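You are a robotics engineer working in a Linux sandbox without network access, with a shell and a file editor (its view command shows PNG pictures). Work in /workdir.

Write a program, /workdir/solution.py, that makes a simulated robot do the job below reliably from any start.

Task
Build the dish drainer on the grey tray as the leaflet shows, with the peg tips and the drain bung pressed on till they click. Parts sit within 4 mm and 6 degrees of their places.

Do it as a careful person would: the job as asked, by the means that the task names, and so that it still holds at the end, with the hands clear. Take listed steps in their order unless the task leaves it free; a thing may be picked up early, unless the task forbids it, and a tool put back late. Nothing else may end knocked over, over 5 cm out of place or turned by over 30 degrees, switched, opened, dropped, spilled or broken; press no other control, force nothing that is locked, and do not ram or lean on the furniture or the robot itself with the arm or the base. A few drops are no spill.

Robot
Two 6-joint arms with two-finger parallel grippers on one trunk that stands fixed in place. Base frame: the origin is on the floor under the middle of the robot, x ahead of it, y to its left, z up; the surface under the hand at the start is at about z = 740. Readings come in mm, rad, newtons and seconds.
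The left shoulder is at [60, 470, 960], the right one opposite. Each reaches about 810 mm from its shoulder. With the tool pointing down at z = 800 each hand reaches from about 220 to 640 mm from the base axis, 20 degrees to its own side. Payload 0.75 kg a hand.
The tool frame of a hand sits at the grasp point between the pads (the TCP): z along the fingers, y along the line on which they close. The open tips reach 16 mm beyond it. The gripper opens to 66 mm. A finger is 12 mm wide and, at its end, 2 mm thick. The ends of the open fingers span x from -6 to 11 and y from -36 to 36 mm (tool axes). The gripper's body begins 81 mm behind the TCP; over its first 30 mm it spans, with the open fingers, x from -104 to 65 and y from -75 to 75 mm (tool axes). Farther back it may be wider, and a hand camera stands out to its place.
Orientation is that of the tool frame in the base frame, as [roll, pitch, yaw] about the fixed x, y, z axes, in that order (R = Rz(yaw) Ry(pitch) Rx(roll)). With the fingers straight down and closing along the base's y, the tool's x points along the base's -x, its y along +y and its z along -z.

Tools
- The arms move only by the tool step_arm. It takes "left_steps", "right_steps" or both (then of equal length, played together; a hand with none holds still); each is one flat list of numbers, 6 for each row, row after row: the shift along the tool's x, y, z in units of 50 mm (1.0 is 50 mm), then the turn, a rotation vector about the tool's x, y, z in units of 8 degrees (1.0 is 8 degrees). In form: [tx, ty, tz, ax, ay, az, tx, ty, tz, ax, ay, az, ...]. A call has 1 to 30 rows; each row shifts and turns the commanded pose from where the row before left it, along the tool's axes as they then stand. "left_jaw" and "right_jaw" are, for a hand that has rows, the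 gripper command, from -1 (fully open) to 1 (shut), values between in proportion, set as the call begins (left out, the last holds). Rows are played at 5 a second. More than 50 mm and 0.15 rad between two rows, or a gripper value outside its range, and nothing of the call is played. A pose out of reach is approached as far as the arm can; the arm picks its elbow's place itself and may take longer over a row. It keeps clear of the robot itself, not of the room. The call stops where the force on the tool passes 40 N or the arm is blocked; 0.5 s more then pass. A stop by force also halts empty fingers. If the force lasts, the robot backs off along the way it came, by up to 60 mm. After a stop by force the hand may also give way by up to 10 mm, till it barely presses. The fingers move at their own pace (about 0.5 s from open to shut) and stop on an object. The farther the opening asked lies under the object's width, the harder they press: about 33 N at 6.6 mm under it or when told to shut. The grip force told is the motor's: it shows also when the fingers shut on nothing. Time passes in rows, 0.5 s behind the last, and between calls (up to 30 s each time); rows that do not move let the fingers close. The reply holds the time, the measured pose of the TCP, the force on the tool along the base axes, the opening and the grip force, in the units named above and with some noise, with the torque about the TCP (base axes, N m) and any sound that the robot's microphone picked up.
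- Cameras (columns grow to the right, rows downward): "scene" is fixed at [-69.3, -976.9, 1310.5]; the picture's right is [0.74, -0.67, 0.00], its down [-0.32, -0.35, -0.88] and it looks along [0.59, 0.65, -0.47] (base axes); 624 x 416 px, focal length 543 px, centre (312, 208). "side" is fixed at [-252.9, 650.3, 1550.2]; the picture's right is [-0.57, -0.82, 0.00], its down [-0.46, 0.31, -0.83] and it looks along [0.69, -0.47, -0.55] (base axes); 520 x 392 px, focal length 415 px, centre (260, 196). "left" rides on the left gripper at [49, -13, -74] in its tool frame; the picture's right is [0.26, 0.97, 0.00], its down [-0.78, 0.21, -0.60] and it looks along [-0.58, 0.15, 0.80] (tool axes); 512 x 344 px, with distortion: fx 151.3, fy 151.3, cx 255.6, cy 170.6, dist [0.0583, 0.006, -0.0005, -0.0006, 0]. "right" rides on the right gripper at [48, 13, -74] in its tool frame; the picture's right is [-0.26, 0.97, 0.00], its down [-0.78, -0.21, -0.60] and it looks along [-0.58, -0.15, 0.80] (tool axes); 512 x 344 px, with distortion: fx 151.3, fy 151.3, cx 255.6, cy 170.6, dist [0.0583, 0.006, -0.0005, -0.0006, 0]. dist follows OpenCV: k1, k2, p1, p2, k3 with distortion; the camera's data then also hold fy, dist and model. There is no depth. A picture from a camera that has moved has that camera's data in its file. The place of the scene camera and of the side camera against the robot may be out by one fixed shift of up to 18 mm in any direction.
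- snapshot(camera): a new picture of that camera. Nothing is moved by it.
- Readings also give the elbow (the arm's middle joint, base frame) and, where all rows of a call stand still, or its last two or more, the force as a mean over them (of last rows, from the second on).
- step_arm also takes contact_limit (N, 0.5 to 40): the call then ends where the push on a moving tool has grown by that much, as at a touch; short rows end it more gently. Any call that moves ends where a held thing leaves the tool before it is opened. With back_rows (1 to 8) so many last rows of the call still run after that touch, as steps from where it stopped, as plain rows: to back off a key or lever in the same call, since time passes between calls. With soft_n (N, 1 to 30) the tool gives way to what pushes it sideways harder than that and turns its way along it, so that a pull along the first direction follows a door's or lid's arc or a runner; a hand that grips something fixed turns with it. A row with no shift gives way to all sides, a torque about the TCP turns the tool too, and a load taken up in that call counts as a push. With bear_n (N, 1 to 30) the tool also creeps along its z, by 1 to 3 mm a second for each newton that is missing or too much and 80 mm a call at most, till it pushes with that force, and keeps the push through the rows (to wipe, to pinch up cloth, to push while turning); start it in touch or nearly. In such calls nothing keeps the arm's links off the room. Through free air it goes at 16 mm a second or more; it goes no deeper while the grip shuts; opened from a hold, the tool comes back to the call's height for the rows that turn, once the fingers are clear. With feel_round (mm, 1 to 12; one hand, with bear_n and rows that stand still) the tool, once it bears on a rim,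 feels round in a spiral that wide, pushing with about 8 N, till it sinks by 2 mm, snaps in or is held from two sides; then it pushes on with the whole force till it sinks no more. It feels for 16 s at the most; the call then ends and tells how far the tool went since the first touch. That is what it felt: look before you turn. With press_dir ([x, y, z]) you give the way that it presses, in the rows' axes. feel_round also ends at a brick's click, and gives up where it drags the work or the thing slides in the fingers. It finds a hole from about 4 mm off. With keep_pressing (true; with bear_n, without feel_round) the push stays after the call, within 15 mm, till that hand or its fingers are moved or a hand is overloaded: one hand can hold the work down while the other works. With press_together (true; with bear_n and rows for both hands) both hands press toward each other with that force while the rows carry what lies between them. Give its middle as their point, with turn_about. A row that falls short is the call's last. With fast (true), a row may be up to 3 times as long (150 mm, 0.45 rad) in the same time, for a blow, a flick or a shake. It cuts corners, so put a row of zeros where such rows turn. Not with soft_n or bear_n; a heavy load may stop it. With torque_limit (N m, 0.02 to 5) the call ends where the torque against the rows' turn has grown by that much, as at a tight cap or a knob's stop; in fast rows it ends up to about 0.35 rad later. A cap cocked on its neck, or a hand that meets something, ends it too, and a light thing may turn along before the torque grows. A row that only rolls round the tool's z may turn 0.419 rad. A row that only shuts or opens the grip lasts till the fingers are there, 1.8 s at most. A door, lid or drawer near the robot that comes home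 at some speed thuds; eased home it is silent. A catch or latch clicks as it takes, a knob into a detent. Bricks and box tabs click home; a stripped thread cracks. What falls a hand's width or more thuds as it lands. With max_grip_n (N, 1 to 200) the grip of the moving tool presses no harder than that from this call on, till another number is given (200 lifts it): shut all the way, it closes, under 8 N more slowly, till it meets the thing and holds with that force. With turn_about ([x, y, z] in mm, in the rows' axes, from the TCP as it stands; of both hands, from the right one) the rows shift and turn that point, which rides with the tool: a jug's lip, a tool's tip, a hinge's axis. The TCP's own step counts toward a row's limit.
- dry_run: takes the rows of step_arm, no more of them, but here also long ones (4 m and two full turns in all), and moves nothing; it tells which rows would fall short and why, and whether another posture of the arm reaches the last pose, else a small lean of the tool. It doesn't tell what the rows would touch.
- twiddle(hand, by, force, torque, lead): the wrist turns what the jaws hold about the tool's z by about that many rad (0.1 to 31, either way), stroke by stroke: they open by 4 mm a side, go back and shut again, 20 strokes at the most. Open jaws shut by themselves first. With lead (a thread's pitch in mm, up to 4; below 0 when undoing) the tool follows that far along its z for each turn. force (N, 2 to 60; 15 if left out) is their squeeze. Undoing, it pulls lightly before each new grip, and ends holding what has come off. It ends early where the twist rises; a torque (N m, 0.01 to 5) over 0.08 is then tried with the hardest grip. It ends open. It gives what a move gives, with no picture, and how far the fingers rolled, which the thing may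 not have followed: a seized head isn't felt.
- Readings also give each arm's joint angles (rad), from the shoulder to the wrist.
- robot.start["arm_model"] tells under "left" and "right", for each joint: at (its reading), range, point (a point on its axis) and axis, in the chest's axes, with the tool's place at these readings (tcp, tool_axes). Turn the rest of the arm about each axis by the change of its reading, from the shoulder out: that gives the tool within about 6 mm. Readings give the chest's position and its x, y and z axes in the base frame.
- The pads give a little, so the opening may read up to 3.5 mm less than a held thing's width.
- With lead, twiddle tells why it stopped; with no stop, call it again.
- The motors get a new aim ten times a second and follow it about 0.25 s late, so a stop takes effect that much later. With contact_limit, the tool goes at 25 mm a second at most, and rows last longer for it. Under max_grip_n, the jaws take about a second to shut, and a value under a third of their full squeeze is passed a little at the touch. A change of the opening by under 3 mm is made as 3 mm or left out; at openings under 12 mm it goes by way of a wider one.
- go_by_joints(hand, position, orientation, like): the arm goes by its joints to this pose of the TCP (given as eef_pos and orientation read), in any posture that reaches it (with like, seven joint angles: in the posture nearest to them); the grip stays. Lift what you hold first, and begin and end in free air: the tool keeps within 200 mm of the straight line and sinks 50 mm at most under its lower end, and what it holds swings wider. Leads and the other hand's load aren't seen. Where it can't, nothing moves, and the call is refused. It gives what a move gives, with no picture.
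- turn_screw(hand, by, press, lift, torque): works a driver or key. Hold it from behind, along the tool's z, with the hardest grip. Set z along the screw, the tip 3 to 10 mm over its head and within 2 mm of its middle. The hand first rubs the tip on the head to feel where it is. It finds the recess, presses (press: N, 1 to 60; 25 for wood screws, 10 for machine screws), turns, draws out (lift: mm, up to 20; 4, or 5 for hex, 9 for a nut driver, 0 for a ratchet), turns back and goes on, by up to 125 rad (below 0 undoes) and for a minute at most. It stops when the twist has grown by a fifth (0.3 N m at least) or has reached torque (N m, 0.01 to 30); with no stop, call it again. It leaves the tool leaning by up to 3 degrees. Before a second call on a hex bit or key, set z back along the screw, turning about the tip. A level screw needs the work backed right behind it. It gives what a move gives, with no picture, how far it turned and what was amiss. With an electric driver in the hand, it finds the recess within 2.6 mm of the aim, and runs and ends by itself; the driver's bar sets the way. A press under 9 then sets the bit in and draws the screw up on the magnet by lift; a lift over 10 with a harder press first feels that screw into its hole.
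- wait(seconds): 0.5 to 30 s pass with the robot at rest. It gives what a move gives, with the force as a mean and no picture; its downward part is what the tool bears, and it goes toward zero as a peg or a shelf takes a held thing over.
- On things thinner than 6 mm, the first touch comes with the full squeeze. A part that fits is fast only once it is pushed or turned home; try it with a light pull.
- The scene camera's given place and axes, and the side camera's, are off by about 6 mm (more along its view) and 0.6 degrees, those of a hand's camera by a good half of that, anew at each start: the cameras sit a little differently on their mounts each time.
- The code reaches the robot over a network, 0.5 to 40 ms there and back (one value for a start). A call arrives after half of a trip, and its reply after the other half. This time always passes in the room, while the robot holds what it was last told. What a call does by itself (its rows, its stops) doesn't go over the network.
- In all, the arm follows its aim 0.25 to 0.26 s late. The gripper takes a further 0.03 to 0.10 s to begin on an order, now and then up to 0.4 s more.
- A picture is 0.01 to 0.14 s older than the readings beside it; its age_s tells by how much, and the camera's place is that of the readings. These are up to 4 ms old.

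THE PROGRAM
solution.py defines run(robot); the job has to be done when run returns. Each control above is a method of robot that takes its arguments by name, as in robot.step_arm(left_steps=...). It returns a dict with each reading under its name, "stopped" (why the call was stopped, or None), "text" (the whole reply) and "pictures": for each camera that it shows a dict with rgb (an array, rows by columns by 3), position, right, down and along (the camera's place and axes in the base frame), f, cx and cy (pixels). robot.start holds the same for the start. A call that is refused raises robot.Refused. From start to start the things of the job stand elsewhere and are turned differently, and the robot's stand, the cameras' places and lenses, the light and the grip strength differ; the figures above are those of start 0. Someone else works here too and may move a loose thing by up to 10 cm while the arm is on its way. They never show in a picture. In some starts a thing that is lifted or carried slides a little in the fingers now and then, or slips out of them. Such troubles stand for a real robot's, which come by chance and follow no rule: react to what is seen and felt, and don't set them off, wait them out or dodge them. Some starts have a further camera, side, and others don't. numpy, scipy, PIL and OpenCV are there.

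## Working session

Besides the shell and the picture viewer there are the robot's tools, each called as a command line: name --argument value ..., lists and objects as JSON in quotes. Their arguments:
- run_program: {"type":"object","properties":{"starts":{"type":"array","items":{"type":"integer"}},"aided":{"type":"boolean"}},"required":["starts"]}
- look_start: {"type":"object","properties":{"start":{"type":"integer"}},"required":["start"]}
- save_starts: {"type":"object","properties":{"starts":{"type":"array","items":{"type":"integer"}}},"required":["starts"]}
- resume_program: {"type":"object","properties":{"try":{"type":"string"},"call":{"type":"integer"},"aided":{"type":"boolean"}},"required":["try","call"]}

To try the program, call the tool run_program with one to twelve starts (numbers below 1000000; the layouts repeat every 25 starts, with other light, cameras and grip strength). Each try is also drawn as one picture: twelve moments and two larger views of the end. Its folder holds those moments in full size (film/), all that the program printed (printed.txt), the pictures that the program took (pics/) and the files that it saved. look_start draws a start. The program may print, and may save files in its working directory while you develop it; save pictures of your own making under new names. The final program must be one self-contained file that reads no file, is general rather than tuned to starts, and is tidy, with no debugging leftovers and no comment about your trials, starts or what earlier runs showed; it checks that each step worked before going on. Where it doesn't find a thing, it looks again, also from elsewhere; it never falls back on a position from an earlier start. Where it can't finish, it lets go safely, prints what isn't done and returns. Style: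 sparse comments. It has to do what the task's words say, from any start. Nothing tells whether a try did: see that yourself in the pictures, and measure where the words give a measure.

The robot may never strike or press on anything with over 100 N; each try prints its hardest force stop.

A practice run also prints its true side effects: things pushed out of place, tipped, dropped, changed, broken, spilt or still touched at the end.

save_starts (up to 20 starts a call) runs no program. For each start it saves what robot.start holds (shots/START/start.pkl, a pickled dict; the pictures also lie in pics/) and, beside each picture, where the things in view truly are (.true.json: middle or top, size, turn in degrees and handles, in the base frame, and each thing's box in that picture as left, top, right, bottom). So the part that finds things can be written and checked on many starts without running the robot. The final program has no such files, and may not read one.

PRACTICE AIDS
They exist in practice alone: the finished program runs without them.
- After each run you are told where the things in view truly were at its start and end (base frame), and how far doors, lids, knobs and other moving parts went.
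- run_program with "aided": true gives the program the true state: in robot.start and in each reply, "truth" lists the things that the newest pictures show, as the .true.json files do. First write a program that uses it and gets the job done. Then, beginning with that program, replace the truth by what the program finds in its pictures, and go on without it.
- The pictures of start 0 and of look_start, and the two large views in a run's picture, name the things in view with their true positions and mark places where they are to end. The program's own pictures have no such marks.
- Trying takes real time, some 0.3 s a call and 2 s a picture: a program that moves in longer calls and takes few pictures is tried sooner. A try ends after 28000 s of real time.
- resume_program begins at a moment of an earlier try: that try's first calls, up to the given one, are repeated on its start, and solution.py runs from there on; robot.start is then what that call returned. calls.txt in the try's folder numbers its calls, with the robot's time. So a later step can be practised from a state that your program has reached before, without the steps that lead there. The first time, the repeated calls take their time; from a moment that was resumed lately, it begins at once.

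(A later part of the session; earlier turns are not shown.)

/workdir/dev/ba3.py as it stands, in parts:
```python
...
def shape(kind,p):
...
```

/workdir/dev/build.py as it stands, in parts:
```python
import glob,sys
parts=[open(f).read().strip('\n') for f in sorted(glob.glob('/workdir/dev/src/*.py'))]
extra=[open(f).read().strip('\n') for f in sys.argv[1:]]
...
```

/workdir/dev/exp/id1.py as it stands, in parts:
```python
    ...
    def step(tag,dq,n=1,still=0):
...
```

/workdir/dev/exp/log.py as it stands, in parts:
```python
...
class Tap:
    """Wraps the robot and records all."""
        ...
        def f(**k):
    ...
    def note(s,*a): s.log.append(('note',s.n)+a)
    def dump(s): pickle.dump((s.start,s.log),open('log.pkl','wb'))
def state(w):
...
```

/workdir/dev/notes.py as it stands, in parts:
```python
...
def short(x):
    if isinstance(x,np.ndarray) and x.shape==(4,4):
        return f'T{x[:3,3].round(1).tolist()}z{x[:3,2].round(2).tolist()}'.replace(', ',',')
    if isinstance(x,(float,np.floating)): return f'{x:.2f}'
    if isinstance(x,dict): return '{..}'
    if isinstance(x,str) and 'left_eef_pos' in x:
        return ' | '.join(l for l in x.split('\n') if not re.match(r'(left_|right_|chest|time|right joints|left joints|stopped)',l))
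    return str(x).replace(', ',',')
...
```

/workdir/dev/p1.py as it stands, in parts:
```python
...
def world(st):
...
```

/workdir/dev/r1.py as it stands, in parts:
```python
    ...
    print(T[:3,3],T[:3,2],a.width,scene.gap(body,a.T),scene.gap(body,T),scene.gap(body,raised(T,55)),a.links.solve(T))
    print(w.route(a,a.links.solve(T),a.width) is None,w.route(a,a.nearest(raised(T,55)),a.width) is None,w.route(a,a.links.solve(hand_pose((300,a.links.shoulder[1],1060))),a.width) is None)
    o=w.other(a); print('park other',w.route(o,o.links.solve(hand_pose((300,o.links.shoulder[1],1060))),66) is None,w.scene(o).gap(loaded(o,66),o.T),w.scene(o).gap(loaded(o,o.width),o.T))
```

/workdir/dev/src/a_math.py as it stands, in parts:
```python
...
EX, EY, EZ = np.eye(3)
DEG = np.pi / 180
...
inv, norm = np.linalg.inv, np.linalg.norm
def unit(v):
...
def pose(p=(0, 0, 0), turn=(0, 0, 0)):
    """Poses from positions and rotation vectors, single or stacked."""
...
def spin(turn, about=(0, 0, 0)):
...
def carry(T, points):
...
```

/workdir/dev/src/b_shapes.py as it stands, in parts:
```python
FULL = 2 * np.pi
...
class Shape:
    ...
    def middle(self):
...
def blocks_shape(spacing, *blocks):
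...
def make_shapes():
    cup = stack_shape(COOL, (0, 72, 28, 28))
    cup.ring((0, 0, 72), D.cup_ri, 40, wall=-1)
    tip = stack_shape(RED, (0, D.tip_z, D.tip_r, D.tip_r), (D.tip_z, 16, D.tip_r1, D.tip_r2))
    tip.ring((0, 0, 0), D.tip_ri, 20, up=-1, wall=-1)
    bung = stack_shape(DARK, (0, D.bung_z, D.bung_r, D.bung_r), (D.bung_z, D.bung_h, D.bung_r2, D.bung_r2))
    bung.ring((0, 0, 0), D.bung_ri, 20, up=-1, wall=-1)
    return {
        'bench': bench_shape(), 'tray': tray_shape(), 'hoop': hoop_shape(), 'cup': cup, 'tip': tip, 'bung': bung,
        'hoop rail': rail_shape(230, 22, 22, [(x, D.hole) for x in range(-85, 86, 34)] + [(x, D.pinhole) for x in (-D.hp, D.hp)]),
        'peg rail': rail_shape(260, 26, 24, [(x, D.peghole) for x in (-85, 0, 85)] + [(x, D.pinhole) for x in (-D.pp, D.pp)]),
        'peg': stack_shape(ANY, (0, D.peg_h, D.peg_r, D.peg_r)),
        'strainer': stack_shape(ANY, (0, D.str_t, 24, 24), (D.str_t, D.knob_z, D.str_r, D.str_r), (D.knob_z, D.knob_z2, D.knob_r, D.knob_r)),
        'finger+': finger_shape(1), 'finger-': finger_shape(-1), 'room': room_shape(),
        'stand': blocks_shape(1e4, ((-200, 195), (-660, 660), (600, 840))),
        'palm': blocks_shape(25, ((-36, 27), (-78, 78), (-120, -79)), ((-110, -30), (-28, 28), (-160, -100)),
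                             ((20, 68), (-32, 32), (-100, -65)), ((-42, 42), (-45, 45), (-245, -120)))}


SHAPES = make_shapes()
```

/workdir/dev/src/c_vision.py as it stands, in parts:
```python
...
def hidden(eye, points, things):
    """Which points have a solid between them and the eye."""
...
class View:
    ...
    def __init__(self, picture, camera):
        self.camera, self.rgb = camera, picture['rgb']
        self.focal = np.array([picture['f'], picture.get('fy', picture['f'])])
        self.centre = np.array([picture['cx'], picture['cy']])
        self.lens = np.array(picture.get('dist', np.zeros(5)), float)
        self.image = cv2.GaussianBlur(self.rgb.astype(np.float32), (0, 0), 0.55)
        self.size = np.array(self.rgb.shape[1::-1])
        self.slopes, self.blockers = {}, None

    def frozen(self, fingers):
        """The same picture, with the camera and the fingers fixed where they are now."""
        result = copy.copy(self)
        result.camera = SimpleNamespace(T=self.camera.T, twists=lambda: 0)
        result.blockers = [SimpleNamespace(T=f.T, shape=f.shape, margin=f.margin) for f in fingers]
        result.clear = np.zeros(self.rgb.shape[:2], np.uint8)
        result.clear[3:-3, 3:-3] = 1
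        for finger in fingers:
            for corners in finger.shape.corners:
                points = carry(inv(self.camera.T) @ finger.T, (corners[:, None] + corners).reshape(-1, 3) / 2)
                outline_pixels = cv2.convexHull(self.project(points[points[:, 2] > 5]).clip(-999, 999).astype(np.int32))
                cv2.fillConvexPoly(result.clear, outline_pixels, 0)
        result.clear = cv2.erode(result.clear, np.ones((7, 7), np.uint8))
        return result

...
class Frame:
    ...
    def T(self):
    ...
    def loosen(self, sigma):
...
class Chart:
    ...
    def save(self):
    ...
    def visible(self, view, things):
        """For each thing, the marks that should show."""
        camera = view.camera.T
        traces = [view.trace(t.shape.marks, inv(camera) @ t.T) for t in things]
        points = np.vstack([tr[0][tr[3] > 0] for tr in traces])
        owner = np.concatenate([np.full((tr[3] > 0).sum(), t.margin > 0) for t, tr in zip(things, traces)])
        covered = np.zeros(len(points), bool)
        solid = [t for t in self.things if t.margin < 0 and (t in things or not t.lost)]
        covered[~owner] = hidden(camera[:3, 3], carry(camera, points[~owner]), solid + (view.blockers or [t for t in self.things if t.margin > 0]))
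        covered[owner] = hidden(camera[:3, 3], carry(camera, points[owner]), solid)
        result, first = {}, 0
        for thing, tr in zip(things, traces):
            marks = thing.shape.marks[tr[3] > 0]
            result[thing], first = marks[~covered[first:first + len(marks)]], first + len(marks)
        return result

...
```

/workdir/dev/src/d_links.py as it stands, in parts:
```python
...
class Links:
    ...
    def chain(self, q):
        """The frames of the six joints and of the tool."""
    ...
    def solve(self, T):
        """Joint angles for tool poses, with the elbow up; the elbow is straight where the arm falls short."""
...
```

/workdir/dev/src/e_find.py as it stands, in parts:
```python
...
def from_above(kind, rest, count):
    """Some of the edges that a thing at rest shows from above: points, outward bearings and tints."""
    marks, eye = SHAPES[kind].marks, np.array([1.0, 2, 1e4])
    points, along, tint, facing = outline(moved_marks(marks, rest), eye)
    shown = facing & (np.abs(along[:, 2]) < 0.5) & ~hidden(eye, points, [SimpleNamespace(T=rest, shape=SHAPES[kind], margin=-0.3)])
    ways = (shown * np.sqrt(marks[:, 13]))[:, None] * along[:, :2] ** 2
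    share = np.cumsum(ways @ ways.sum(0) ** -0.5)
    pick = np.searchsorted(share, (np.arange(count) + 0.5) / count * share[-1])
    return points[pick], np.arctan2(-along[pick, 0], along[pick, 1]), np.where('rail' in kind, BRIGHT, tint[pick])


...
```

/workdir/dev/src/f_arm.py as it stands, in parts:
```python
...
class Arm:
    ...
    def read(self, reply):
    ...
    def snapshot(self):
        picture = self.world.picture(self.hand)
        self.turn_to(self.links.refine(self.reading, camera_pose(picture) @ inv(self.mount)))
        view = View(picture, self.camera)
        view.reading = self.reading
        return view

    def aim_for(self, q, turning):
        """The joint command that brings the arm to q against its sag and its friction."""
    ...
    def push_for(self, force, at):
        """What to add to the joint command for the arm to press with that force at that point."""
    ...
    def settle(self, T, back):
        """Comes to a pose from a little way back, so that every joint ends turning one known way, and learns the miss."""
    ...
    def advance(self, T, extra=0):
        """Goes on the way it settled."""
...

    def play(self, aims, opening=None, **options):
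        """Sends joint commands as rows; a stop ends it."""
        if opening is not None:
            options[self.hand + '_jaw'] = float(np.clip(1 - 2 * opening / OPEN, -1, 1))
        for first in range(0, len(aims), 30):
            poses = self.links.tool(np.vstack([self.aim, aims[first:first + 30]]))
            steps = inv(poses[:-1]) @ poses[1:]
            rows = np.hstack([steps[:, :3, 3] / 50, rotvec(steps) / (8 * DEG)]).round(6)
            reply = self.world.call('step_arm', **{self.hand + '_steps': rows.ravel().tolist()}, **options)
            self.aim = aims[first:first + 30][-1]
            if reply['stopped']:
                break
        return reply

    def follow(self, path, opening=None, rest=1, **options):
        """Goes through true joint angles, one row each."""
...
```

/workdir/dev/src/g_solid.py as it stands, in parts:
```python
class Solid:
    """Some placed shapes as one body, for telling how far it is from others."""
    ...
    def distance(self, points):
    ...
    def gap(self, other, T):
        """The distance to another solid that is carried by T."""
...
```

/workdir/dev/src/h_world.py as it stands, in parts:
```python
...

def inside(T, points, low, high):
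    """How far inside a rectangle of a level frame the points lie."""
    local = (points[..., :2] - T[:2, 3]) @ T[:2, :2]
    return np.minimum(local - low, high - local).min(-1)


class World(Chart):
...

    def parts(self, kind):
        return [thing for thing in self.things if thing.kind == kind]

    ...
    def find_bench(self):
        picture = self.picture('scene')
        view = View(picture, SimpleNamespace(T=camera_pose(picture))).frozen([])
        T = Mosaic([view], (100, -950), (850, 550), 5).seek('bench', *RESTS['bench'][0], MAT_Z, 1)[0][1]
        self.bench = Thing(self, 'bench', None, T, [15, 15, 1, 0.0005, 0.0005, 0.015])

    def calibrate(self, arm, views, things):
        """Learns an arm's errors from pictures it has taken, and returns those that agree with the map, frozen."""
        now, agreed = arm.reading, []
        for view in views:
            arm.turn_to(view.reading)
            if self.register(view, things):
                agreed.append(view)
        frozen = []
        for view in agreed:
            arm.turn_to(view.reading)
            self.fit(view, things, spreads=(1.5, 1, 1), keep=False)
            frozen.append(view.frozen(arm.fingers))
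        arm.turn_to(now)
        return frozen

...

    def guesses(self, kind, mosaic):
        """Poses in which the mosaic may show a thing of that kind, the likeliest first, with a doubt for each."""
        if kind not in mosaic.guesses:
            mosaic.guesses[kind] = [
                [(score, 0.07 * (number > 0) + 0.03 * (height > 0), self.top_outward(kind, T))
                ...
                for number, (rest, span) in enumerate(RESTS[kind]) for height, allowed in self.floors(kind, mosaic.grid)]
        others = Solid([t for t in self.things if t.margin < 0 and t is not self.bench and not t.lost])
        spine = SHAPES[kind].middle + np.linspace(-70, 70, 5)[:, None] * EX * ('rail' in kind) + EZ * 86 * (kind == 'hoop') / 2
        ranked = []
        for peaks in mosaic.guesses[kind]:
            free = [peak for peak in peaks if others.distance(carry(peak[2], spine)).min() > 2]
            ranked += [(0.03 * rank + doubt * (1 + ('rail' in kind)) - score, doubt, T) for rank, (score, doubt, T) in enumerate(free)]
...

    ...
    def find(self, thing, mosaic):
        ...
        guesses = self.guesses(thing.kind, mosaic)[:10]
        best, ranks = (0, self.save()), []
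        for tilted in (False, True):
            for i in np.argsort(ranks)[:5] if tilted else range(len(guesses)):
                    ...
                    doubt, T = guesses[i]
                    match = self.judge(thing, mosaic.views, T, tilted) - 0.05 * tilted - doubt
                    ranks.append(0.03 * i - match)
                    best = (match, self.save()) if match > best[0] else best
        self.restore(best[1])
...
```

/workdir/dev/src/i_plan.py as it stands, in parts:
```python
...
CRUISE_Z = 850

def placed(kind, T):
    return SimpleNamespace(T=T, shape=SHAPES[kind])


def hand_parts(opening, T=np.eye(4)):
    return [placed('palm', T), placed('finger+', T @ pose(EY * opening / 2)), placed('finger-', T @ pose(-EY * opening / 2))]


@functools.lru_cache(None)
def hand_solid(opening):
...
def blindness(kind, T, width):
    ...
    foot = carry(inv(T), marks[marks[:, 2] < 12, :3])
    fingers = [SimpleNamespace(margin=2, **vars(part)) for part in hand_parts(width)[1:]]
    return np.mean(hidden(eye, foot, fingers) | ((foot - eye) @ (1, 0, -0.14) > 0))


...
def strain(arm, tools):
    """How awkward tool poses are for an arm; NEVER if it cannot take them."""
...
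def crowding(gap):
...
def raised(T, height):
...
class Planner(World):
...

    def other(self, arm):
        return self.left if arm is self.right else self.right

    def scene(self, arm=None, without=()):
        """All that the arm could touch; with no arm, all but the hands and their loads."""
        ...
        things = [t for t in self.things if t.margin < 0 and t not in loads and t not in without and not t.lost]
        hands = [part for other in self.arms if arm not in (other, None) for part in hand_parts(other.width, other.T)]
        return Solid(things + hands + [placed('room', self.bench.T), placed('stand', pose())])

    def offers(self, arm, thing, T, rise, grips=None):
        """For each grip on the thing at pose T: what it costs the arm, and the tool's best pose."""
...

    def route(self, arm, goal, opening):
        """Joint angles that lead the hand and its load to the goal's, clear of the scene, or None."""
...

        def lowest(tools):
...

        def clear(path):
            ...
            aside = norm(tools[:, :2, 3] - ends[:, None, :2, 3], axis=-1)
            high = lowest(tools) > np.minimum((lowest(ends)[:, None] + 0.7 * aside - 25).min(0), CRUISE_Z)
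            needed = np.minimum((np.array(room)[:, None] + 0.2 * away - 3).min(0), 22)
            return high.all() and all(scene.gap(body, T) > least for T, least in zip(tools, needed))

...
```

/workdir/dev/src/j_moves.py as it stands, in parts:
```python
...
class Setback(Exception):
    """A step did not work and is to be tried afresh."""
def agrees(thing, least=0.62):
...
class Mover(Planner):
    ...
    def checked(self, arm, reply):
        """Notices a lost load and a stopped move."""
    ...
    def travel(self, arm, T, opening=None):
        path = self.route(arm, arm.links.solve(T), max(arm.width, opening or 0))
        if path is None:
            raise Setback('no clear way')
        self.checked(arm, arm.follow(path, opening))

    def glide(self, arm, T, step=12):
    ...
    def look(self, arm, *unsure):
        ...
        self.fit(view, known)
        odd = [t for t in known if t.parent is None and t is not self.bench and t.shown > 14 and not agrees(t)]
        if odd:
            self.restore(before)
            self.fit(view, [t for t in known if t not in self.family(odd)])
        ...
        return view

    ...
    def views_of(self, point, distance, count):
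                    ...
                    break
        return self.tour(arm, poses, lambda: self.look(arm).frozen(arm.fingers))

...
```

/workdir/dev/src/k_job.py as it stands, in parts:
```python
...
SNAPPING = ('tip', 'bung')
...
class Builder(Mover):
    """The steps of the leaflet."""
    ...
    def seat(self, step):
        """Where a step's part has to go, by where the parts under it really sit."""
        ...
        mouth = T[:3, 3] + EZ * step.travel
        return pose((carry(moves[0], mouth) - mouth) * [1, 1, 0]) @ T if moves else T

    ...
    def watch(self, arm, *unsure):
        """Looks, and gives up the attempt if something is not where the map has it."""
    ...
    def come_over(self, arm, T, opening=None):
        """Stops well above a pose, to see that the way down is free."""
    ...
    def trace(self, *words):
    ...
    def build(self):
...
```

```bash
cd /workdir; python - <<'E'
import re
def sub(f,a,b,n=1):
    p='dev/src/'+f; s=open(p).read(); assert s.count(a)>=1,(f,a); open(p,'w').write(s.replace(a,b) if n==0 else s.replace(a,b,n))
open('dev/ed.py','w').write('''def sub(f,a,b):
    import glob
    p=f if '/' in f else glob.glob('/workdir/dev/src/'+f+'*.py')[0]; s=open(p).read(); assert s.count(a)==1,(f,s.count(a),a); open(p,'w').write(s.replace(a,b))
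''')
# other arm as an occluder and obstacle
sub('b_shapes.py',"""        'stand': blocks_shape(1e4, ((-200, 195), (-660, 660), (600, 840))),""","""        'stand': blocks_shape(1e4, ((-200, 195), (-660, 660), (600, 840))),
        'forearm': blocks_shape(40, ((-42, 42), (-45, 45), (-30, 300))),""")
sub('c_vision.py',"self.slopes, self.blockers = {}, None","self.slopes, self.fingers, self.blockers = {}, [], []")
sub('c_vision.py','''    def frozen(self, fingers):
        """The same picture, with the camera and the fingers fixed where they are now."""
        result = copy.copy(self)
        result.camera = SimpleNamespace(T=self.camera.T, twists=lambda: 0)
        result.blockers = [SimpleNamespace(T=f.T, shape=f.shape, margin=f.margin) for f in fingers]
''','''    def frozen(self):
        """The same picture, with the camera and the fingers fixed where they are now."""
        result = copy.copy(self)
        result.camera = SimpleNamespace(T=self.camera.T, twists=lambda: 0)
        result.fingers = [placed(finger.kind, finger.T, finger.margin) for finger in self.fingers]
''')
sub('c_vision.py',"        for finger in fingers:\n","        for finger in self.fingers:\n")
sub('c_vision.py',"solid + (view.blockers or [t for t in self.things if t.margin > 0]))","solid + view.fingers + view.blockers)")
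sub('i_plan.py','''def placed(kind, T):
    return SimpleNamespace(T=T, shape=SHAPES[kind])


def hand_parts(opening, T=np.eye(4)):
    return [placed('palm', T), placed('finger+', T @ pose(EY * opening / 2)), placed('finger-', T @ pose(-EY * opening / 2))]


''','')
sub('b_shapes.py','SHAPES = make_shapes()','''SHAPES = make_shapes()


def placed(kind, T, margin=0):
    return SimpleNamespace(T=T, shape=SHAPES[kind], margin=margin)


def hand_parts(opening, T=np.eye(4), margin=0):
    return [placed(kind, T @ pose(EY * side * opening / 2), margin) for kind, side in (('palm', 0), ('finger+', 1), ('finger-', -1))]''')
sub('i_plan.py',"""    fingers = [SimpleNamespace(margin=2, **vars(part)) for part in hand_parts(width)[1:]]
    return np.mean(hidden(eye, foot, fingers) |""","""    return np.mean(hidden(eye, foot, hand_parts(width, margin=2)[1:]) |""")
sub('e_find.py',"[SimpleNamespace(T=rest, shape=SHAPES[kind], margin=-0.3)]","[placed(kind, rest, -0.3)]")
sub('f_arm.py','''        view.reading = self.reading
        return view
''','''        view.reading, view.fingers, view.blockers = self.reading, self.fingers, self.world.other(self).parts(4)
        return view

    def parts(self, margin=0):
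        return hand_parts(self.width, self.T, margin) + [placed('forearm', self.links.chain(self.q)[2], margin)]
''')
sub('i_plan.py','''    def other(self, arm):
        return self.left if arm is self.right else self.right

''','')
sub('h_world.py','''    def parts(self, kind):''','''    def other(self, arm):
        return self.left if arm is self.right else self.right

    def parts(self, kind):''')
sub('i_plan.py',"for part in hand_parts(other.width, other.T)]","for part in other.parts()]")
sub('h_world.py',".frozen([])",".frozen()")
sub('h_world.py',"view.frozen(arm.fingers)","view.frozen()")
sub('j_moves.py',".frozen(arm.fingers)",".frozen()",0)
# no two things in one place
sub('h_world.py','''        best, ranks = (0, self.save()), []
''','''        best, ranks, others = (0, self.save()), [], self.found_things()
''')
sub('h_world.py','''- 0.05 * tilted - doubt
''','''- 0.05 * tilted - doubt
                    match *= others.distance(carry(thing.T, spine(thing.kind))).min() > 0
''')
sub('h_world.py','''        others = Solid([t for t in self.things if t.margin < 0 and t is not self.bench and not t.lost])
        spine = SHAPES[kind].middle + np.linspace(-70, 70, 5)[:, None] * EX * ('rail' in kind) + EZ * 86 * (kind == 'hoop') / 2
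        ranked = []
''','''        ranked, others = [], self.found_things()
''')
sub('h_world.py',"carry(peak[2], spine))","carry(peak[2], spine(kind)))")
sub('h_world.py','''    def guesses(self, kind, mosaic):''','''    def found_things(self):
        return Solid([t for t in self.things if t.margin < 0 and t is not self.bench and not t.lost])

    def guesses(self, kind, mosaic):''')
sub('h_world.py','''def inside(T,''','''def spine(kind):
    """Points well inside a thing."""
    return SHAPES[kind].middle + np.linspace(-70, 70, 5)[:, None] * EX * ('rail' in kind) + EZ * 43 * (kind == 'hoop')


def inside(T,''')
# routes with smaller margins if need be
sub('i_plan.py',"def route(self, arm, goal, opening):","def route(self, arm, goal, opening, care):")
sub('i_plan.py',"np.minimum((lowest(ends)[:, None] + 0.7 * aside - 25).min(0), CRUISE_Z)","np.minimum((lowest(ends)[:, None] + 0.7 * care * aside - 25).min(0), CRUISE_Z)")
sub('i_plan.py',"np.minimum((np.array(room)[:, None] + 0.2 * away - 3).min(0), 22)","np.minimum((np.array(room)[:, None] + 0.2 * care * (away - 25).clip(0) - 3).min(0), 6 + 16 * care)")
sub('j_moves.py','''        path = self.route(arm, arm.links.solve(T), max(arm.width, opening or 0))
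        if path is None:
            raise Setback('no clear way')
        self.checked(arm, arm.follow(path, opening))
''','''        for care in (1, 0.4, 0.1):
            path = self.route(arm, arm.links.solve(T), max(arm.width, opening or 0), care)
            if path:
                return self.checked(arm, arm.follow(path, opening))
        raise Setback('no clear way')
''')
sub('j_moves.py',"""        odd = [t for t in known if t.parent is None and t is not self.bench and t.shown > 14 and not agrees(t)]
""","""        odd = [t for t in known if t.parent is None and t is not self.bench and t.shown > 14 and not agrees(t)
               and norm(middle(t) - view.camera.T[:3, 3]) < 250 + t.shape.size / 2]
""")
sub('k_job.py',"return pose((carry(moves[0], mouth) - mouth) * [1, 1, 0]) @ T if moves else T","return pose(carry(moves[0], mouth) - mouth) @ T if moves else T")
sub('f_arm.py','''    def play(self, aims,''','''    def bear_along(self, poses, forces, at):
        """Goes on from a touch through the poses, pressing at a point with a force for each."""
        aims, path = [], self.links.solve(np.array(poses))
        for last, q, force in zip(path, path[1:], forces):
            self.turning = np.where(np.abs(q - last) > 1e-3, np.sign(q - last), self.turning)
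            aims.append(self.aim_for(q, self.turning) + self.trim + self.push_for(force, at))
        return self.play(np.array(aims))

    def play(self, aims,''')
E
cat > dev/exp/e4.py <<'E'
VARIANTS=[(15,3,1.5,1.5),(10,2.5,1.5,1.5),(15,3,3,2),(20,3.5,2,2)]
def hook(self, arm, thing, seat, tool, travel, lean, short, drag, down, wrong, rank):
    mouth=seat()[:3,3]+EZ*travel
    def tilted(u,share,height,along=0):
        return pose(u*along+EZ*height+np.cross(EZ,u)*wrong*share)@spin(np.cross(EZ,u)*lean*DEG*share,seat()[:3,3]+EZ*travel)@tool(travel)
    scene,body=self.scene(arm),Solid(hand_parts(arm.width))
    ways=[np.array([np.cos(a),np.sin(a),0]) for a in np.arange(8)*FULL/8]
    cost=[float(strain(arm,tilted(u,1,0)))+crowding(scene.gap(body,tilted(u,1,0))-4) for u in ways]
    ok=[u for u,c in zip(ways,cost) if c<min(cost)+1.5]; u=ok[rank%len(ok)]
    self.glide(arm,tilted(u,1,11,-short))
    arm.settle(tilted(u,1,5,-short),EZ*6)
    thing.loosen([0.2,0.1,0.2,0.003,0.008,0.003]); self.watch(arm,thing)
    def miss(): 
        m=thing.T[:3,3]-seat()[:3,3]-EZ*travel; return np.array([m@u,m@np.cross(EZ,u),m[2]])
    for _ in range(3):
        arm.settle(tilted(u,1,3.5,-short),EZ*6)
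        if norm(miss()[:2]-(-short,wrong))<0.6: break
    rec=[miss()]
    for h in (-0.5,-2,-3.5):
        self.checked(arm,arm.advance(tilted(u,1,h,-short)))
        if miss()[2]>h+1.2: break
    rec.append(miss()); h=miss()[2]
    sh=np.linspace(0,1,7)
    poses=[tilted(u,1,h-1.5*s,-short*(1-s)) for s in sh]; poses+=poses[-1:]
    self.checked(arm,arm.bear_along(poses,[u*drag*s-EZ*down for s in list(sh[1:])+[1]],mouth))
    rec.append(miss())
    sh=np.linspace(0,1,9)
    poses=[tilted(u,1-s,h-1.5-4*s) for s in sh]; poses+=poses[-1:]
    self.checked(arm,arm.bear_along(poses,[u*drag*(1-s*s)-EZ*down for s in list(sh[1:])+[1]],mouth))
    rec.append(miss())
    if miss()[2]>-4:
        arm.turning=np.sign(arm.links.solve(tool(travel-8))-arm.links.solve(tool(travel-4)))
        self.checked(arm,arm.advance(tool(travel-7)))
    rec.append(miss())
    radial=unit((mouth-arm.links.shoulder)*[1,1,0])
    self.trace('hook',lean,drag,wrong,round(np.degrees(np.arctan2(np.cross(radial,u)[2],radial@u))),miss()[2]<-4,*rec)
    return miss()[2]<-4
_lower=Builder.lower
def lower(self,arm,thing,seat,travel):
    if thing.kind!='peg' or not travel: return _lower(self,arm,thing,seat,travel)
    grip=copy.copy(arm.grip); grip.T=inv(thing.local)
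    turn=inv(seat())@self.offers(arm,thing,seat(),travel+12,[grip])[1][0]@thing.local
    def tool(height,aside=(0,0)): return pose((*aside,height))@seat()@turn@inv(thing.local)
    self.come_over(arm,tool(travel+12)); self.travel(arm,tool(travel+12))
    thing.loosen([0.5,0.1,0.5,0.005,0.02,0.005]); self.watch(arm,thing)
    for k in range(9):
        n=self.count=getattr(self,'count',SEED[0])+1
        ok=hook(self,arm,thing,seat,tool,travel,*VARIANTS[n%4 if k<4 else 0],[0,.9,-.9,0,1.6,-1.6,0][n%7] if k<4 else 0,n*3)
        if ok and k>=3:
            arm.turning=np.sign(arm.links.solve(tool(travel-8))-arm.links.solve(tool(travel-4)))
            for h in (12,6,0):
                self.checked(arm,arm.advance(tool(h))); self.trace('down',h,thing.T[:3,3]-seat()[:3,3],arm.force,arm.width)
            return tool
        self.glide(arm,raised(arm.T,22),5)
        self.tray.loosen([0.5,0.5,0,0,0,0.003]); self.parts('peg rail')[0].loosen([.3,.3,.2,.005,.002,.002])
    raise Setback('the peg did not go in')
Builder.lower=lower
_list=Builder.list_steps
Builder.list_steps=lambda s:[x for x in _list(s) if 'hoop' not in x.kind]
SEED=[0]
def run(robot):
    SEED[0]=int(abs(robot.start['left_eef_pos'][0])*10)%28
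    tap=Tap(robot); w=Builder(tap); t0=time.time(); global print; say=print; print=lambda *a:None
    try: w.build()
    except Exception as e:
        import traceback; tap.note('error',traceback.format_exc()); say('ERR',repr(e))
    tap.note('end',state(w)); tap.dump(); say('done',sum(s.part is not None for s in getattr(w,'steps',[])),'calls',tap.n,'cpu',round(time.process_time()),'wall',round(time.time()-t0))
E
python - <<'E'
import sys; sys.path.insert(0,'/workdir/dev')
from ed import sub
sub('k_',"""            if step.part is None:
                break
""","""            if step.part is None and step.kind not in SNAPPING:
                break
""")
E
python dev/build.py dev/exp/log.py dev/exp/e4.py; python -c "import solution"; sed -i 's/w.route(a,a.links.solve(T),a.width)/w.route(a,a.links.solve(T),a.width,1)/' dev/r1.py; grep -n "frozen(" dev/src/*.py | cut -c1-150
```

```text
dev/src/c_vision.py:67:    def frozen(self):
dev/src/h_world.py:65:        view = View(picture, SimpleNamespace(T=camera_pose(picture))).frozen()
dev/src/h_world.py:80:            frozen.append(view.frozen())
dev/src/j_moves.py:141:        return self.tour(arm, poses, lambda: self.look(arm).frozen())
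dev/src/j_moves.py:168:            views += self.sweep(arm, 1, lambda: self.look(arm).frozen())
```

run_program --starts '[1,4,6,8,12,17,18]'

```text
start 1: the program ran to its end; ended at 474 s after 420 calls; force stops 0; side effects: drainer back is still touched; picture: runs/010_start1/film.png
truly, at the start (base frame, mm): drainer tray middle [476.0, -207.0, 761.0], turned -10.0 degrees; hoop rail middle [474.0, -383.0, 761.0], turned 2.0 degrees; hoop rail middle [476.0, -438.0, 761.0], turned 2.0 degrees; peg rail middle [478.0, -496.0, 762.0], turned 2.0 degrees; plate hoop middle [536.0, 220.0, 800.0], turned -88.0 degrees; plate hoop middle [538.0, 186.0, 800.0], turned -88.0 degrees; plate hoop middle [539.0, 152.0, 800.0], turned -88.0 degrees; plate hoop middle [540.0, 118.0, 800.0], turned -88.0 degrees; plate hoop middle [542.0, 84.0, 800.0], turned -88.0 degrees; plate hoop middle [543.0, 51.0, 800.0], turned -88.0 degrees; glass peg middle [411.0, 195.0, 813.0], turned -88.0 degrees; glass peg middle [414.0, 131.0, 813.0], turned -88.0 degrees; glass peg middle [416.0, 66.0, 813.0], turned -88.0 degrees; cutlery cup middle [642.0, -564.0, 786.0], turned 158.0 degrees; lift out strainer middle [326.0, -565.0, 795.0], turned -159.0 degrees; peg tip middle [345.0, 232.0, 759.0], turned -129.0 degrees
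truly, at the end (base frame, mm): drainer tray middle [466.0, -217.0, 761.0], turned -11.0 degrees; hoop rail middle [474.0, -382.0, 761.0], turned 2.0 degrees; hoop rail middle [476.0, -438.0, 761.0], turned 2.0 degrees; peg rail middle [295.0, -470.0, 1051.0], turned 180.0 degrees; plate hoop middle [536.0, 220.0, 800.0], turned -88.0 degrees; plate hoop middle [538.0, 187.0, 800.0], turned -88.0 degrees; plate hoop middle [539.0, 153.0, 800.0], turned -88.0 degrees; plate hoop middle [540.0, 119.0, 800.0], turned -88.0 degrees; plate hoop middle [542.0, 85.0, 800.0], turned -88.0 degrees; plate hoop middle [543.0, 51.0, 800.0], turned -88.0 degrees; glass peg middle [411.0, 196.0, 813.0], turned -88.0 degrees; glass peg middle [414.0, 131.0, 813.0], turned -88.0 degrees; glass peg middle [416.0, 66.0, 813.0], turned -88.0 degrees; cutlery cup middle [642.0, -564.0, 786.0], turned 158.0 degrees; lift out strainer middle [326.0, -565.0, 795.0], turned -159.0 degrees; peg tip middle [345.0, 232.0, 759.0], turned -129.0 degrees
done 0 calls 420 cpu 113 wall 782

start 4: the program ran to its end; ended at 1356 s after 1080 calls; force stops 0; side effects: drainer tip0 is still touched; picture: runs/010_start4/film.png
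truly, at the start (base frame, mm): drainer tray middle [464.0, -211.0, 761.0], turned -90.0 degrees; hoop rail middle [463.0, -416.0, 761.0], turned 0.0 degrees; hoop rail middle [462.0, -472.0, 761.0], turned 0.0 degrees; peg rail middle [462.0, -530.0, 762.0], turned 0.0 degrees; plate hoop middle [554.0, 183.0, 800.0], turned -90.0 degrees; plate hoop middle [553.0, 149.0, 800.0], turned -90.0 degrees; plate hoop middle [553.0, 115.0, 800.0], turned -90.0 degrees; plate hoop middle [553.0, 81.0, 800.0], turned -90.0 degrees; plate hoop middle [553.0, 47.0, 800.0], turned -90.0 degrees; plate hoop middle [552.0, 13.0, 800.0], turned -90.0 degrees; glass peg middle [427.0, 164.0, 813.0], turned -90.0 degrees; glass peg middle [427.0, 99.0, 813.0], turned -90.0 degrees; glass peg middle [426.0, 34.0, 813.0], turned -90.0 degrees; cutlery cup middle [617.0, -625.0, 786.0], turned -20.0 degrees; lift out strainer middle [307.0, -351.0, 795.0], turned -18.0 degrees; peg tip middle [315.0, 198.0, 759.0], turned -172.0 degrees
truly, at the end (base frame, mm): drainer tray middle [456.0, -213.0, 761.0], turned -90.0 degrees; hoop rail middle [463.0, -416.0, 761.0], turned 0.0 degrees; hoop rail middle [462.0, -472.0, 761.0], turned 0.0 degrees; peg rail middle [535.0, -213.0, 767.0], turned 90.0 degrees; plate hoop middle [554.0, 183.0, 800.0], turned -90.0 degrees; plate hoop middle [554.0, 149.0, 800.0], turned -90.0 degrees; plate hoop middle [554.0, 115.0, 800.0], turned -90.0 degrees; plate hoop middle [553.0, 81.0, 800.0], turned -90.0 degrees; plate hoop middle [553.0, 47.0, 800.0], turned -90.0 degrees; plate hoop middle [553.0, 13.0, 800.0], turned -90.0 degrees; glass peg middle [536.0, -298.0, 814.0], turned -54.0 degrees; glass peg middle [536.0, -213.0, 814.0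], turned -164.0 degrees; glass peg middle [536.0, -128.0, 814.0], turned -169.0 degrees; cutlery cup middle [399.0, -331.0, 791.0], turned 85.0 degrees; lift out strainer middle [399.0, -330.0, 804.0], turned -19.0 degrees; peg tip middle [298.0, 466.0, 1058.0], turned -135.0 degrees
done 8 calls 1080 cpu 309 wall 1838

start 6: the program ran to its end; ended at 407 s after 254 calls; force stops 0; side effects: drainer peg1 is still touched; picture: runs/010_start6/film.png
truly, at the start (base frame, mm): drainer tray middle [432.0, -70.0, 761.0], turned -172.0 degrees; hoop rail middle [422.0, -319.0, 761.0], turned 1.0 degrees; hoop rail middle [424.0, -375.0, 761.0], turned 1.0 degrees; peg rail middle [425.0, -433.0, 762.0], turned 1.0 degrees; plate hoop middle [493.0, 283.0, 800.0], turned -89.0 degrees; plate hoop middle [494.0, 249.0, 800.0], turned -89.0 degrees; plate hoop middle [494.0, 215.0, 800.0], turned -89.0 degrees; plate hoop middle [495.0, 181.0, 800.0], turned -89.0 degrees; plate hoop middle [496.0, 147.0, 800.0], turned -89.0 degrees; plate hoop middle [497.0, 113.0, 800.0], turned -89.0 degrees; glass peg middle [367.0, 260.0, 813.0], turned -89.0 degrees; glass peg middle [369.0, 195.0, 813.0], turned -89.0 degrees; glass peg middle [371.0, 130.0, 813.0], turned -89.0 degrees; cutlery cup middle [527.0, -506.0, 786.0], turned -89.0 degrees; lift out strainer middle [279.0, -495.0, 795.0], turned 158.0 degrees; peg tip middle [267.0, 228.0, 759.0], turned -162.0 degrees
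truly, at the end (base frame, mm): drainer tray middle [435.0, -69.0, 761.0], turned -173.0 degrees; hoop rail middle [422.0, -319.0, 761.0], turned 1.0 degrees; hoop rail middle [424.0, -375.0, 761.0], turned 1.0 degrees; peg rail middle [446.0, -149.0, 767.0], turned 7.0 degrees; plate hoop middle [493.0, 284.0, 800.0], turned -89.0 degrees; plate hoop middle [494.0, 250.0, 800.0], turned -89.0 degrees; plate hoop middle [495.0, 216.0, 800.0], turned -89.0 degrees; plate hoop middle [495.0, 182.0, 800.0], turned -89.0 degrees; plate hoop middle [496.0, 148.0, 800.0], turned -89.0 degrees; plate hoop middle [497.0, 114.0, 800.0], turned -89.0 degrees; glass peg middle [368.0, 261.0, 813.0], turned -89.0 degrees; glass peg middle [441.0, -144.0, 837.0], turned 179.0 degrees; glass peg middle [529.0, -137.0, 814.0], turned -79.0 degrees; cutlery cup middle [527.0, -506.0, 786.0], turned -89.0 degrees; lift out strainer middle [279.0, -495.0, 795.0], turned 158.0 degrees; peg tip middle [267.0, 228.0, 759.0], turned -162.0 degrees
ERR Refused('row 1 steps farther than a row can; nothing moved')
done 2 calls 254 cpu 89 wall 655

start 8: the program ran to its end; ended at 962 s after 636 calls; force stops 0; side effects: none; picture: runs/010_start8/film.png
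truly, at the start (base frame, mm): drainer tray middle [470.0, -160.0, 761.0], turned -90.0 degrees; hoop rail middle [470.0, -365.0, 761.0], turned 0.0 degrees; hoop rail middle [470.0, -421.0, 761.0], turned 0.0 degrees; peg rail middle [470.0, -479.0, 762.0], turned 0.0 degrees; plate hoop middle [556.0, 235.0, 800.0], turned -90.0 degrees; plate hoop middle [556.0, 201.0, 800.0], turned -90.0 degrees; plate hoop middle [556.0, 167.0, 800.0], turned -90.0 degrees; plate hoop middle [556.0, 133.0, 800.0], turned -90.0 degrees; plate hoop middle [556.0, 99.0, 800.0], turned -90.0 degrees; plate hoop middle [556.0, 65.0, 800.0], turned -90.0 degrees; glass peg middle [430.0, 215.0, 813.0], turned -90.0 degrees; glass peg middle [430.0, 150.0, 813.0], turned -90.0 degrees; glass peg middle [430.0, 85.0, 813.0], turned -90.0 degrees; cutlery cup middle [657.0, -553.0, 781.0], turned -114.0 degrees; lift out strainer middle [470.0, -555.0, 795.0], turned -90.0 degrees; peg tip middle [380.0, 54.0, 759.0], turned -158.0 degrees
truly, at the end (base frame, mm): drainer tray middle [458.0, -151.0, 761.0], turned -90.0 degrees; hoop rail middle [470.0, -365.0, 761.0], turned 0.0 degrees; hoop rail middle [470.0, -421.0, 761.0], turned 0.0 degrees; peg rail middle [538.0, -151.0, 767.0], turned -90.0 degrees; plate hoop middle [556.0, 235.0, 800.0], turned -90.0 degrees; plate hoop middle [556.0, 201.0, 800.0], turned -90.0 degrees; plate hoop middle [556.0, 167.0, 800.0], turned -90.0 degrees; plate hoop middle [556.0, 133.0, 800.0], turned -90.0 degrees; plate hoop middle [556.0, 99.0, 800.0], turned -90.0 degrees; plate hoop middle [556.0, 65.0, 800.0], turned -90.0 degrees; glass peg middle [538.0, -236.0, 814.0], turned 105.0 degrees; glass peg middle [538.0, -152.0,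 814.0], turned -72.0 degrees; glass peg middle [539.0, -67.0, 814.0], turned -118.0 degrees; cutlery cup middle [398.0, -269.0, 791.0], turned -144.0 degrees; lift out strainer middle [397.0, -268.0, 804.0], turned -45.0 degrees; peg tip middle [538.0, -67.0, 870.0], turned -146.0 degrees
done 8 calls 636 cpu 258 wall 1316

start 12: the program ran to its end; ended at 874 s after 692 calls; force stops 0; side effects: none; picture: runs/010_start12/film.png
truly, at the start (base frame, mm): drainer tray middle [417.0, -267.0, 761.0], turned -90.0 degrees; hoop rail middle [417.0, -472.0, 761.0], turned 0.0 degrees; hoop rail middle [417.0, -528.0, 761.0], turned 0.0 degrees; peg rail middle [417.0, -586.0, 762.0], turned 0.0 degrees; plate hoop middle [503.0, 128.0, 800.0], turned -90.0 degrees; plate hoop middle [503.0, 94.0, 800.0], turned -90.0 degrees; plate hoop middle [503.0, 60.0, 800.0], turned -90.0 degrees; plate hoop middle [503.0, 26.0, 800.0], turned -90.0 degrees; plate hoop middle [503.0, -8.0, 800.0], turned -90.0 degrees; plate hoop middle [503.0, -42.0, 800.0], turned -90.0 degrees; glass peg middle [377.0, 108.0, 813.0], turned -90.0 degrees; glass peg middle [377.0, 43.0, 813.0], turned -90.0 degrees; glass peg middle [377.0, -22.0, 813.0], turned -90.0 degrees; cutlery cup middle [517.0, -662.0, 786.0], turned -90.0 degrees; lift out strainer middle [269.0, -357.0, 795.0], turned 2.0 degrees; peg tip middle [265.0, -69.0, 759.0], turned -53.0 degrees
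truly, at the end (base frame, mm): drainer tray middle [526.0, -286.0, 761.0], turned -114.0 degrees; hoop rail middle [417.0, -473.0, 761.0], turned -1.0 degrees; hoop rail middle [417.0, -528.0, 761.0], turned 0.0 degrees; peg rail middle [600.0, -318.0, 767.0], turned 66.0 degrees; plate hoop middle [503.0, 128.0, 800.0], turned -90.0 degrees; plate hoop middle [503.0, 94.0, 800.0], turned -90.0 degrees; plate hoop middle [503.0, 60.0, 800.0], turned -90.0 degrees; plate hoop middle [503.0, 26.0, 800.0], turned -90.0 degrees; plate hoop middle [502.0, -8.0, 800.0], turned -90.0 degrees; plate hoop middle [502.0, -42.0, 800.0], turned -90.0 degrees; glass peg middle [600.0, -318.0, 814.0], turned -170.0 degrees; glass peg middle [542.0, -217.0, 761.0], turned -106.0 degrees; glass peg middle [634.0, -241.0, 814.0], turned -145.0 degrees; cutlery cup middle [517.0, -662.0, 786.0], turned -90.0 degrees; lift out strainer middle [269.0, -357.0, 795.0], turned 2.0 degrees; peg tip middle [265.0, -69.0, 759.0], turned -53.0 degrees
done 3 calls 692 cpu 132 wall 1401

start 17: the program ran to its end; ended at 650 s after 415 calls; force stops 0; side effects: drainer peg1 is still touched; picture: runs/010_start17/film.png
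truly, at the start (base frame, mm): drainer tray middle [474.0, -258.0, 761.0], turned -91.0 degrees; hoop rail middle [471.0, -463.0, 761.0], turned -1.0 degrees; hoop rail middle [471.0, -519.0, 761.0], turned -1.0 degrees; peg rail middle [454.0, -581.0, 762.0], turned -176.0 degrees; plate hoop middle [566.0, 135.0, 800.0], turned -91.0 degrees; plate hoop middle [566.0, 101.0, 800.0], turned -91.0 degrees; plate hoop middle [565.0, 67.0, 800.0], turned -91.0 degrees; plate hoop middle [565.0, 33.0, 800.0], turned -91.0 degrees; plate hoop middle [564.0, -1.0, 800.0], turned -91.0 degrees; plate hoop middle [564.0, -35.0, 800.0], turned -91.0 degrees; glass peg middle [440.0, 117.0, 813.0], turned -91.0 degrees; glass peg middle [439.0, 52.0, 813.0], turned -91.0 degrees; glass peg middle [438.0, -13.0, 813.0], turned -91.0 degrees; cutlery cup middle [655.0, -645.0, 781.0], turned 106.0 degrees; lift out strainer middle [398.0, -662.0, 795.0], turned -49.0 degrees; peg tip middle [275.0, -62.0, 749.0], turned 130.0 degrees
truly, at the end (base frame, mm): drainer tray middle [527.0, -194.0, 761.0], turned -88.0 degrees; hoop rail middle [472.0, -463.0, 761.0], turned -1.0 degrees; hoop rail middle [471.0, -519.0, 761.0], turned -1.0 degrees; peg rail middle [607.0, -191.0, 767.0], turned -88.0 degrees; plate hoop middle [560.0, 157.0, 800.0], turned -88.0 degrees; plate hoop middle [562.0, 123.0, 800.0], turned -88.0 degrees; plate hoop middle [563.0, 91.0, 800.0], turned -88.0 degrees; plate hoop middle [565.0, 57.0, 800.0], turned -88.0 degrees; plate hoop middle [566.0, 24.0, 800.0], turned -88.0 degrees; plate hoop middle [567.0, -10.0, 800.0], turned -88.0 degrees; glass peg middle [435.0, 132.0, 813.0], turned -87.0 degrees; glass peg middle [305.0, -474.0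, 1058.0], turned -135.0 degrees; glass peg middle [607.0, -103.0, 814.0], turned -145.0 degrees; cutlery cup middle [656.0, -645.0, 781.0], turned 105.0 degrees; lift out strainer middle [399.0, -662.0, 795.0], turned -49.0 degrees; peg tip middle [275.0, -62.0, 749.0], turned 130.0 degrees
done 1 calls 415 cpu 152 wall 1139

start 18: the program ran to its end; ended at 1359 s after 953 calls; force stops 0; side effects: drainer tip2 on the floor; picture: runs/010_start18/film.png
truly, at the start (base frame, mm): drainer tray middle [437.0, -250.0, 761.0], turned 89.0 degrees; hoop rail middle [470.0, -465.0, 761.0], turned 0.0 degrees; hoop rail middle [470.0, -521.0, 761.0], turned 0.0 degrees; peg rail middle [470.0, -579.0, 762.0], turned 0.0 degrees; plate hoop middle [556.0, 135.0, 800.0], turned -90.0 degrees; plate hoop middle [556.0, 101.0, 800.0], turned -90.0 degrees; plate hoop middle [556.0, 67.0, 800.0], turned -90.0 degrees; plate hoop middle [556.0, 33.0, 800.0], turned -90.0 degrees; plate hoop middle [556.0, -1.0, 800.0], turned -90.0 degrees; plate hoop middle [556.0, -35.0, 800.0], turned -90.0 degrees; glass peg middle [430.0, 115.0, 813.0], turned -90.0 degrees; glass peg middle [430.0, 50.0, 813.0], turned -90.0 degrees; glass peg middle [430.0, -15.0, 813.0], turned -90.0 degrees; cutlery cup middle [601.0, -659.0, 786.0], turned 77.0 degrees; lift out strainer middle [381.0, -640.0, 795.0], turned -154.0 degrees; peg tip middle [293.0, 89.0, 749.0], turned 90.0 degrees
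truly, at the end (base frame, mm): drainer tray middle [440.0, -263.0, 761.0], turned 93.0 degrees; hoop rail middle [470.0, -465.0, 761.0], turned 0.0 degrees; hoop rail middle [470.0, -521.0, 761.0], turned 0.0 degrees; peg rail middle [360.0, -267.0, 767.0], turned 93.0 degrees; plate hoop middle [557.0, 134.0, 800.0], turned -90.0 degrees; plate hoop middle [557.0, 100.0, 800.0], turned -90.0 degrees; plate hoop middle [557.0, 66.0, 800.0], turned -90.0 degrees; plate hoop middle [557.0, 32.0, 800.0], turned -90.0 degrees; plate hoop middle [558.0, -2.0, 800.0], turned -90.0 degrees; plate hoop middle [558.0, -36.0, 800.0], turned -90.0 degrees; glass peg middle [365.0, -352.0, 814.0], turned -45.0 degrees; glass peg middle [360.0, -267.0, 814.0], turned -41.0 degrees; glass peg middle [355.0, -182.0, 814.0], turned -132.0 degrees; cutlery cup middle [492.0, -140.0, 791.0], turned 123.0 degrees; lift out strainer middle [492.0, -140.0, 804.0], turned -133.0 degrees; peg tip middle [360.0, -267.0, 870.0], turned 108.0 degrees
done 8 calls 953 cpu 343 wall 1730
```

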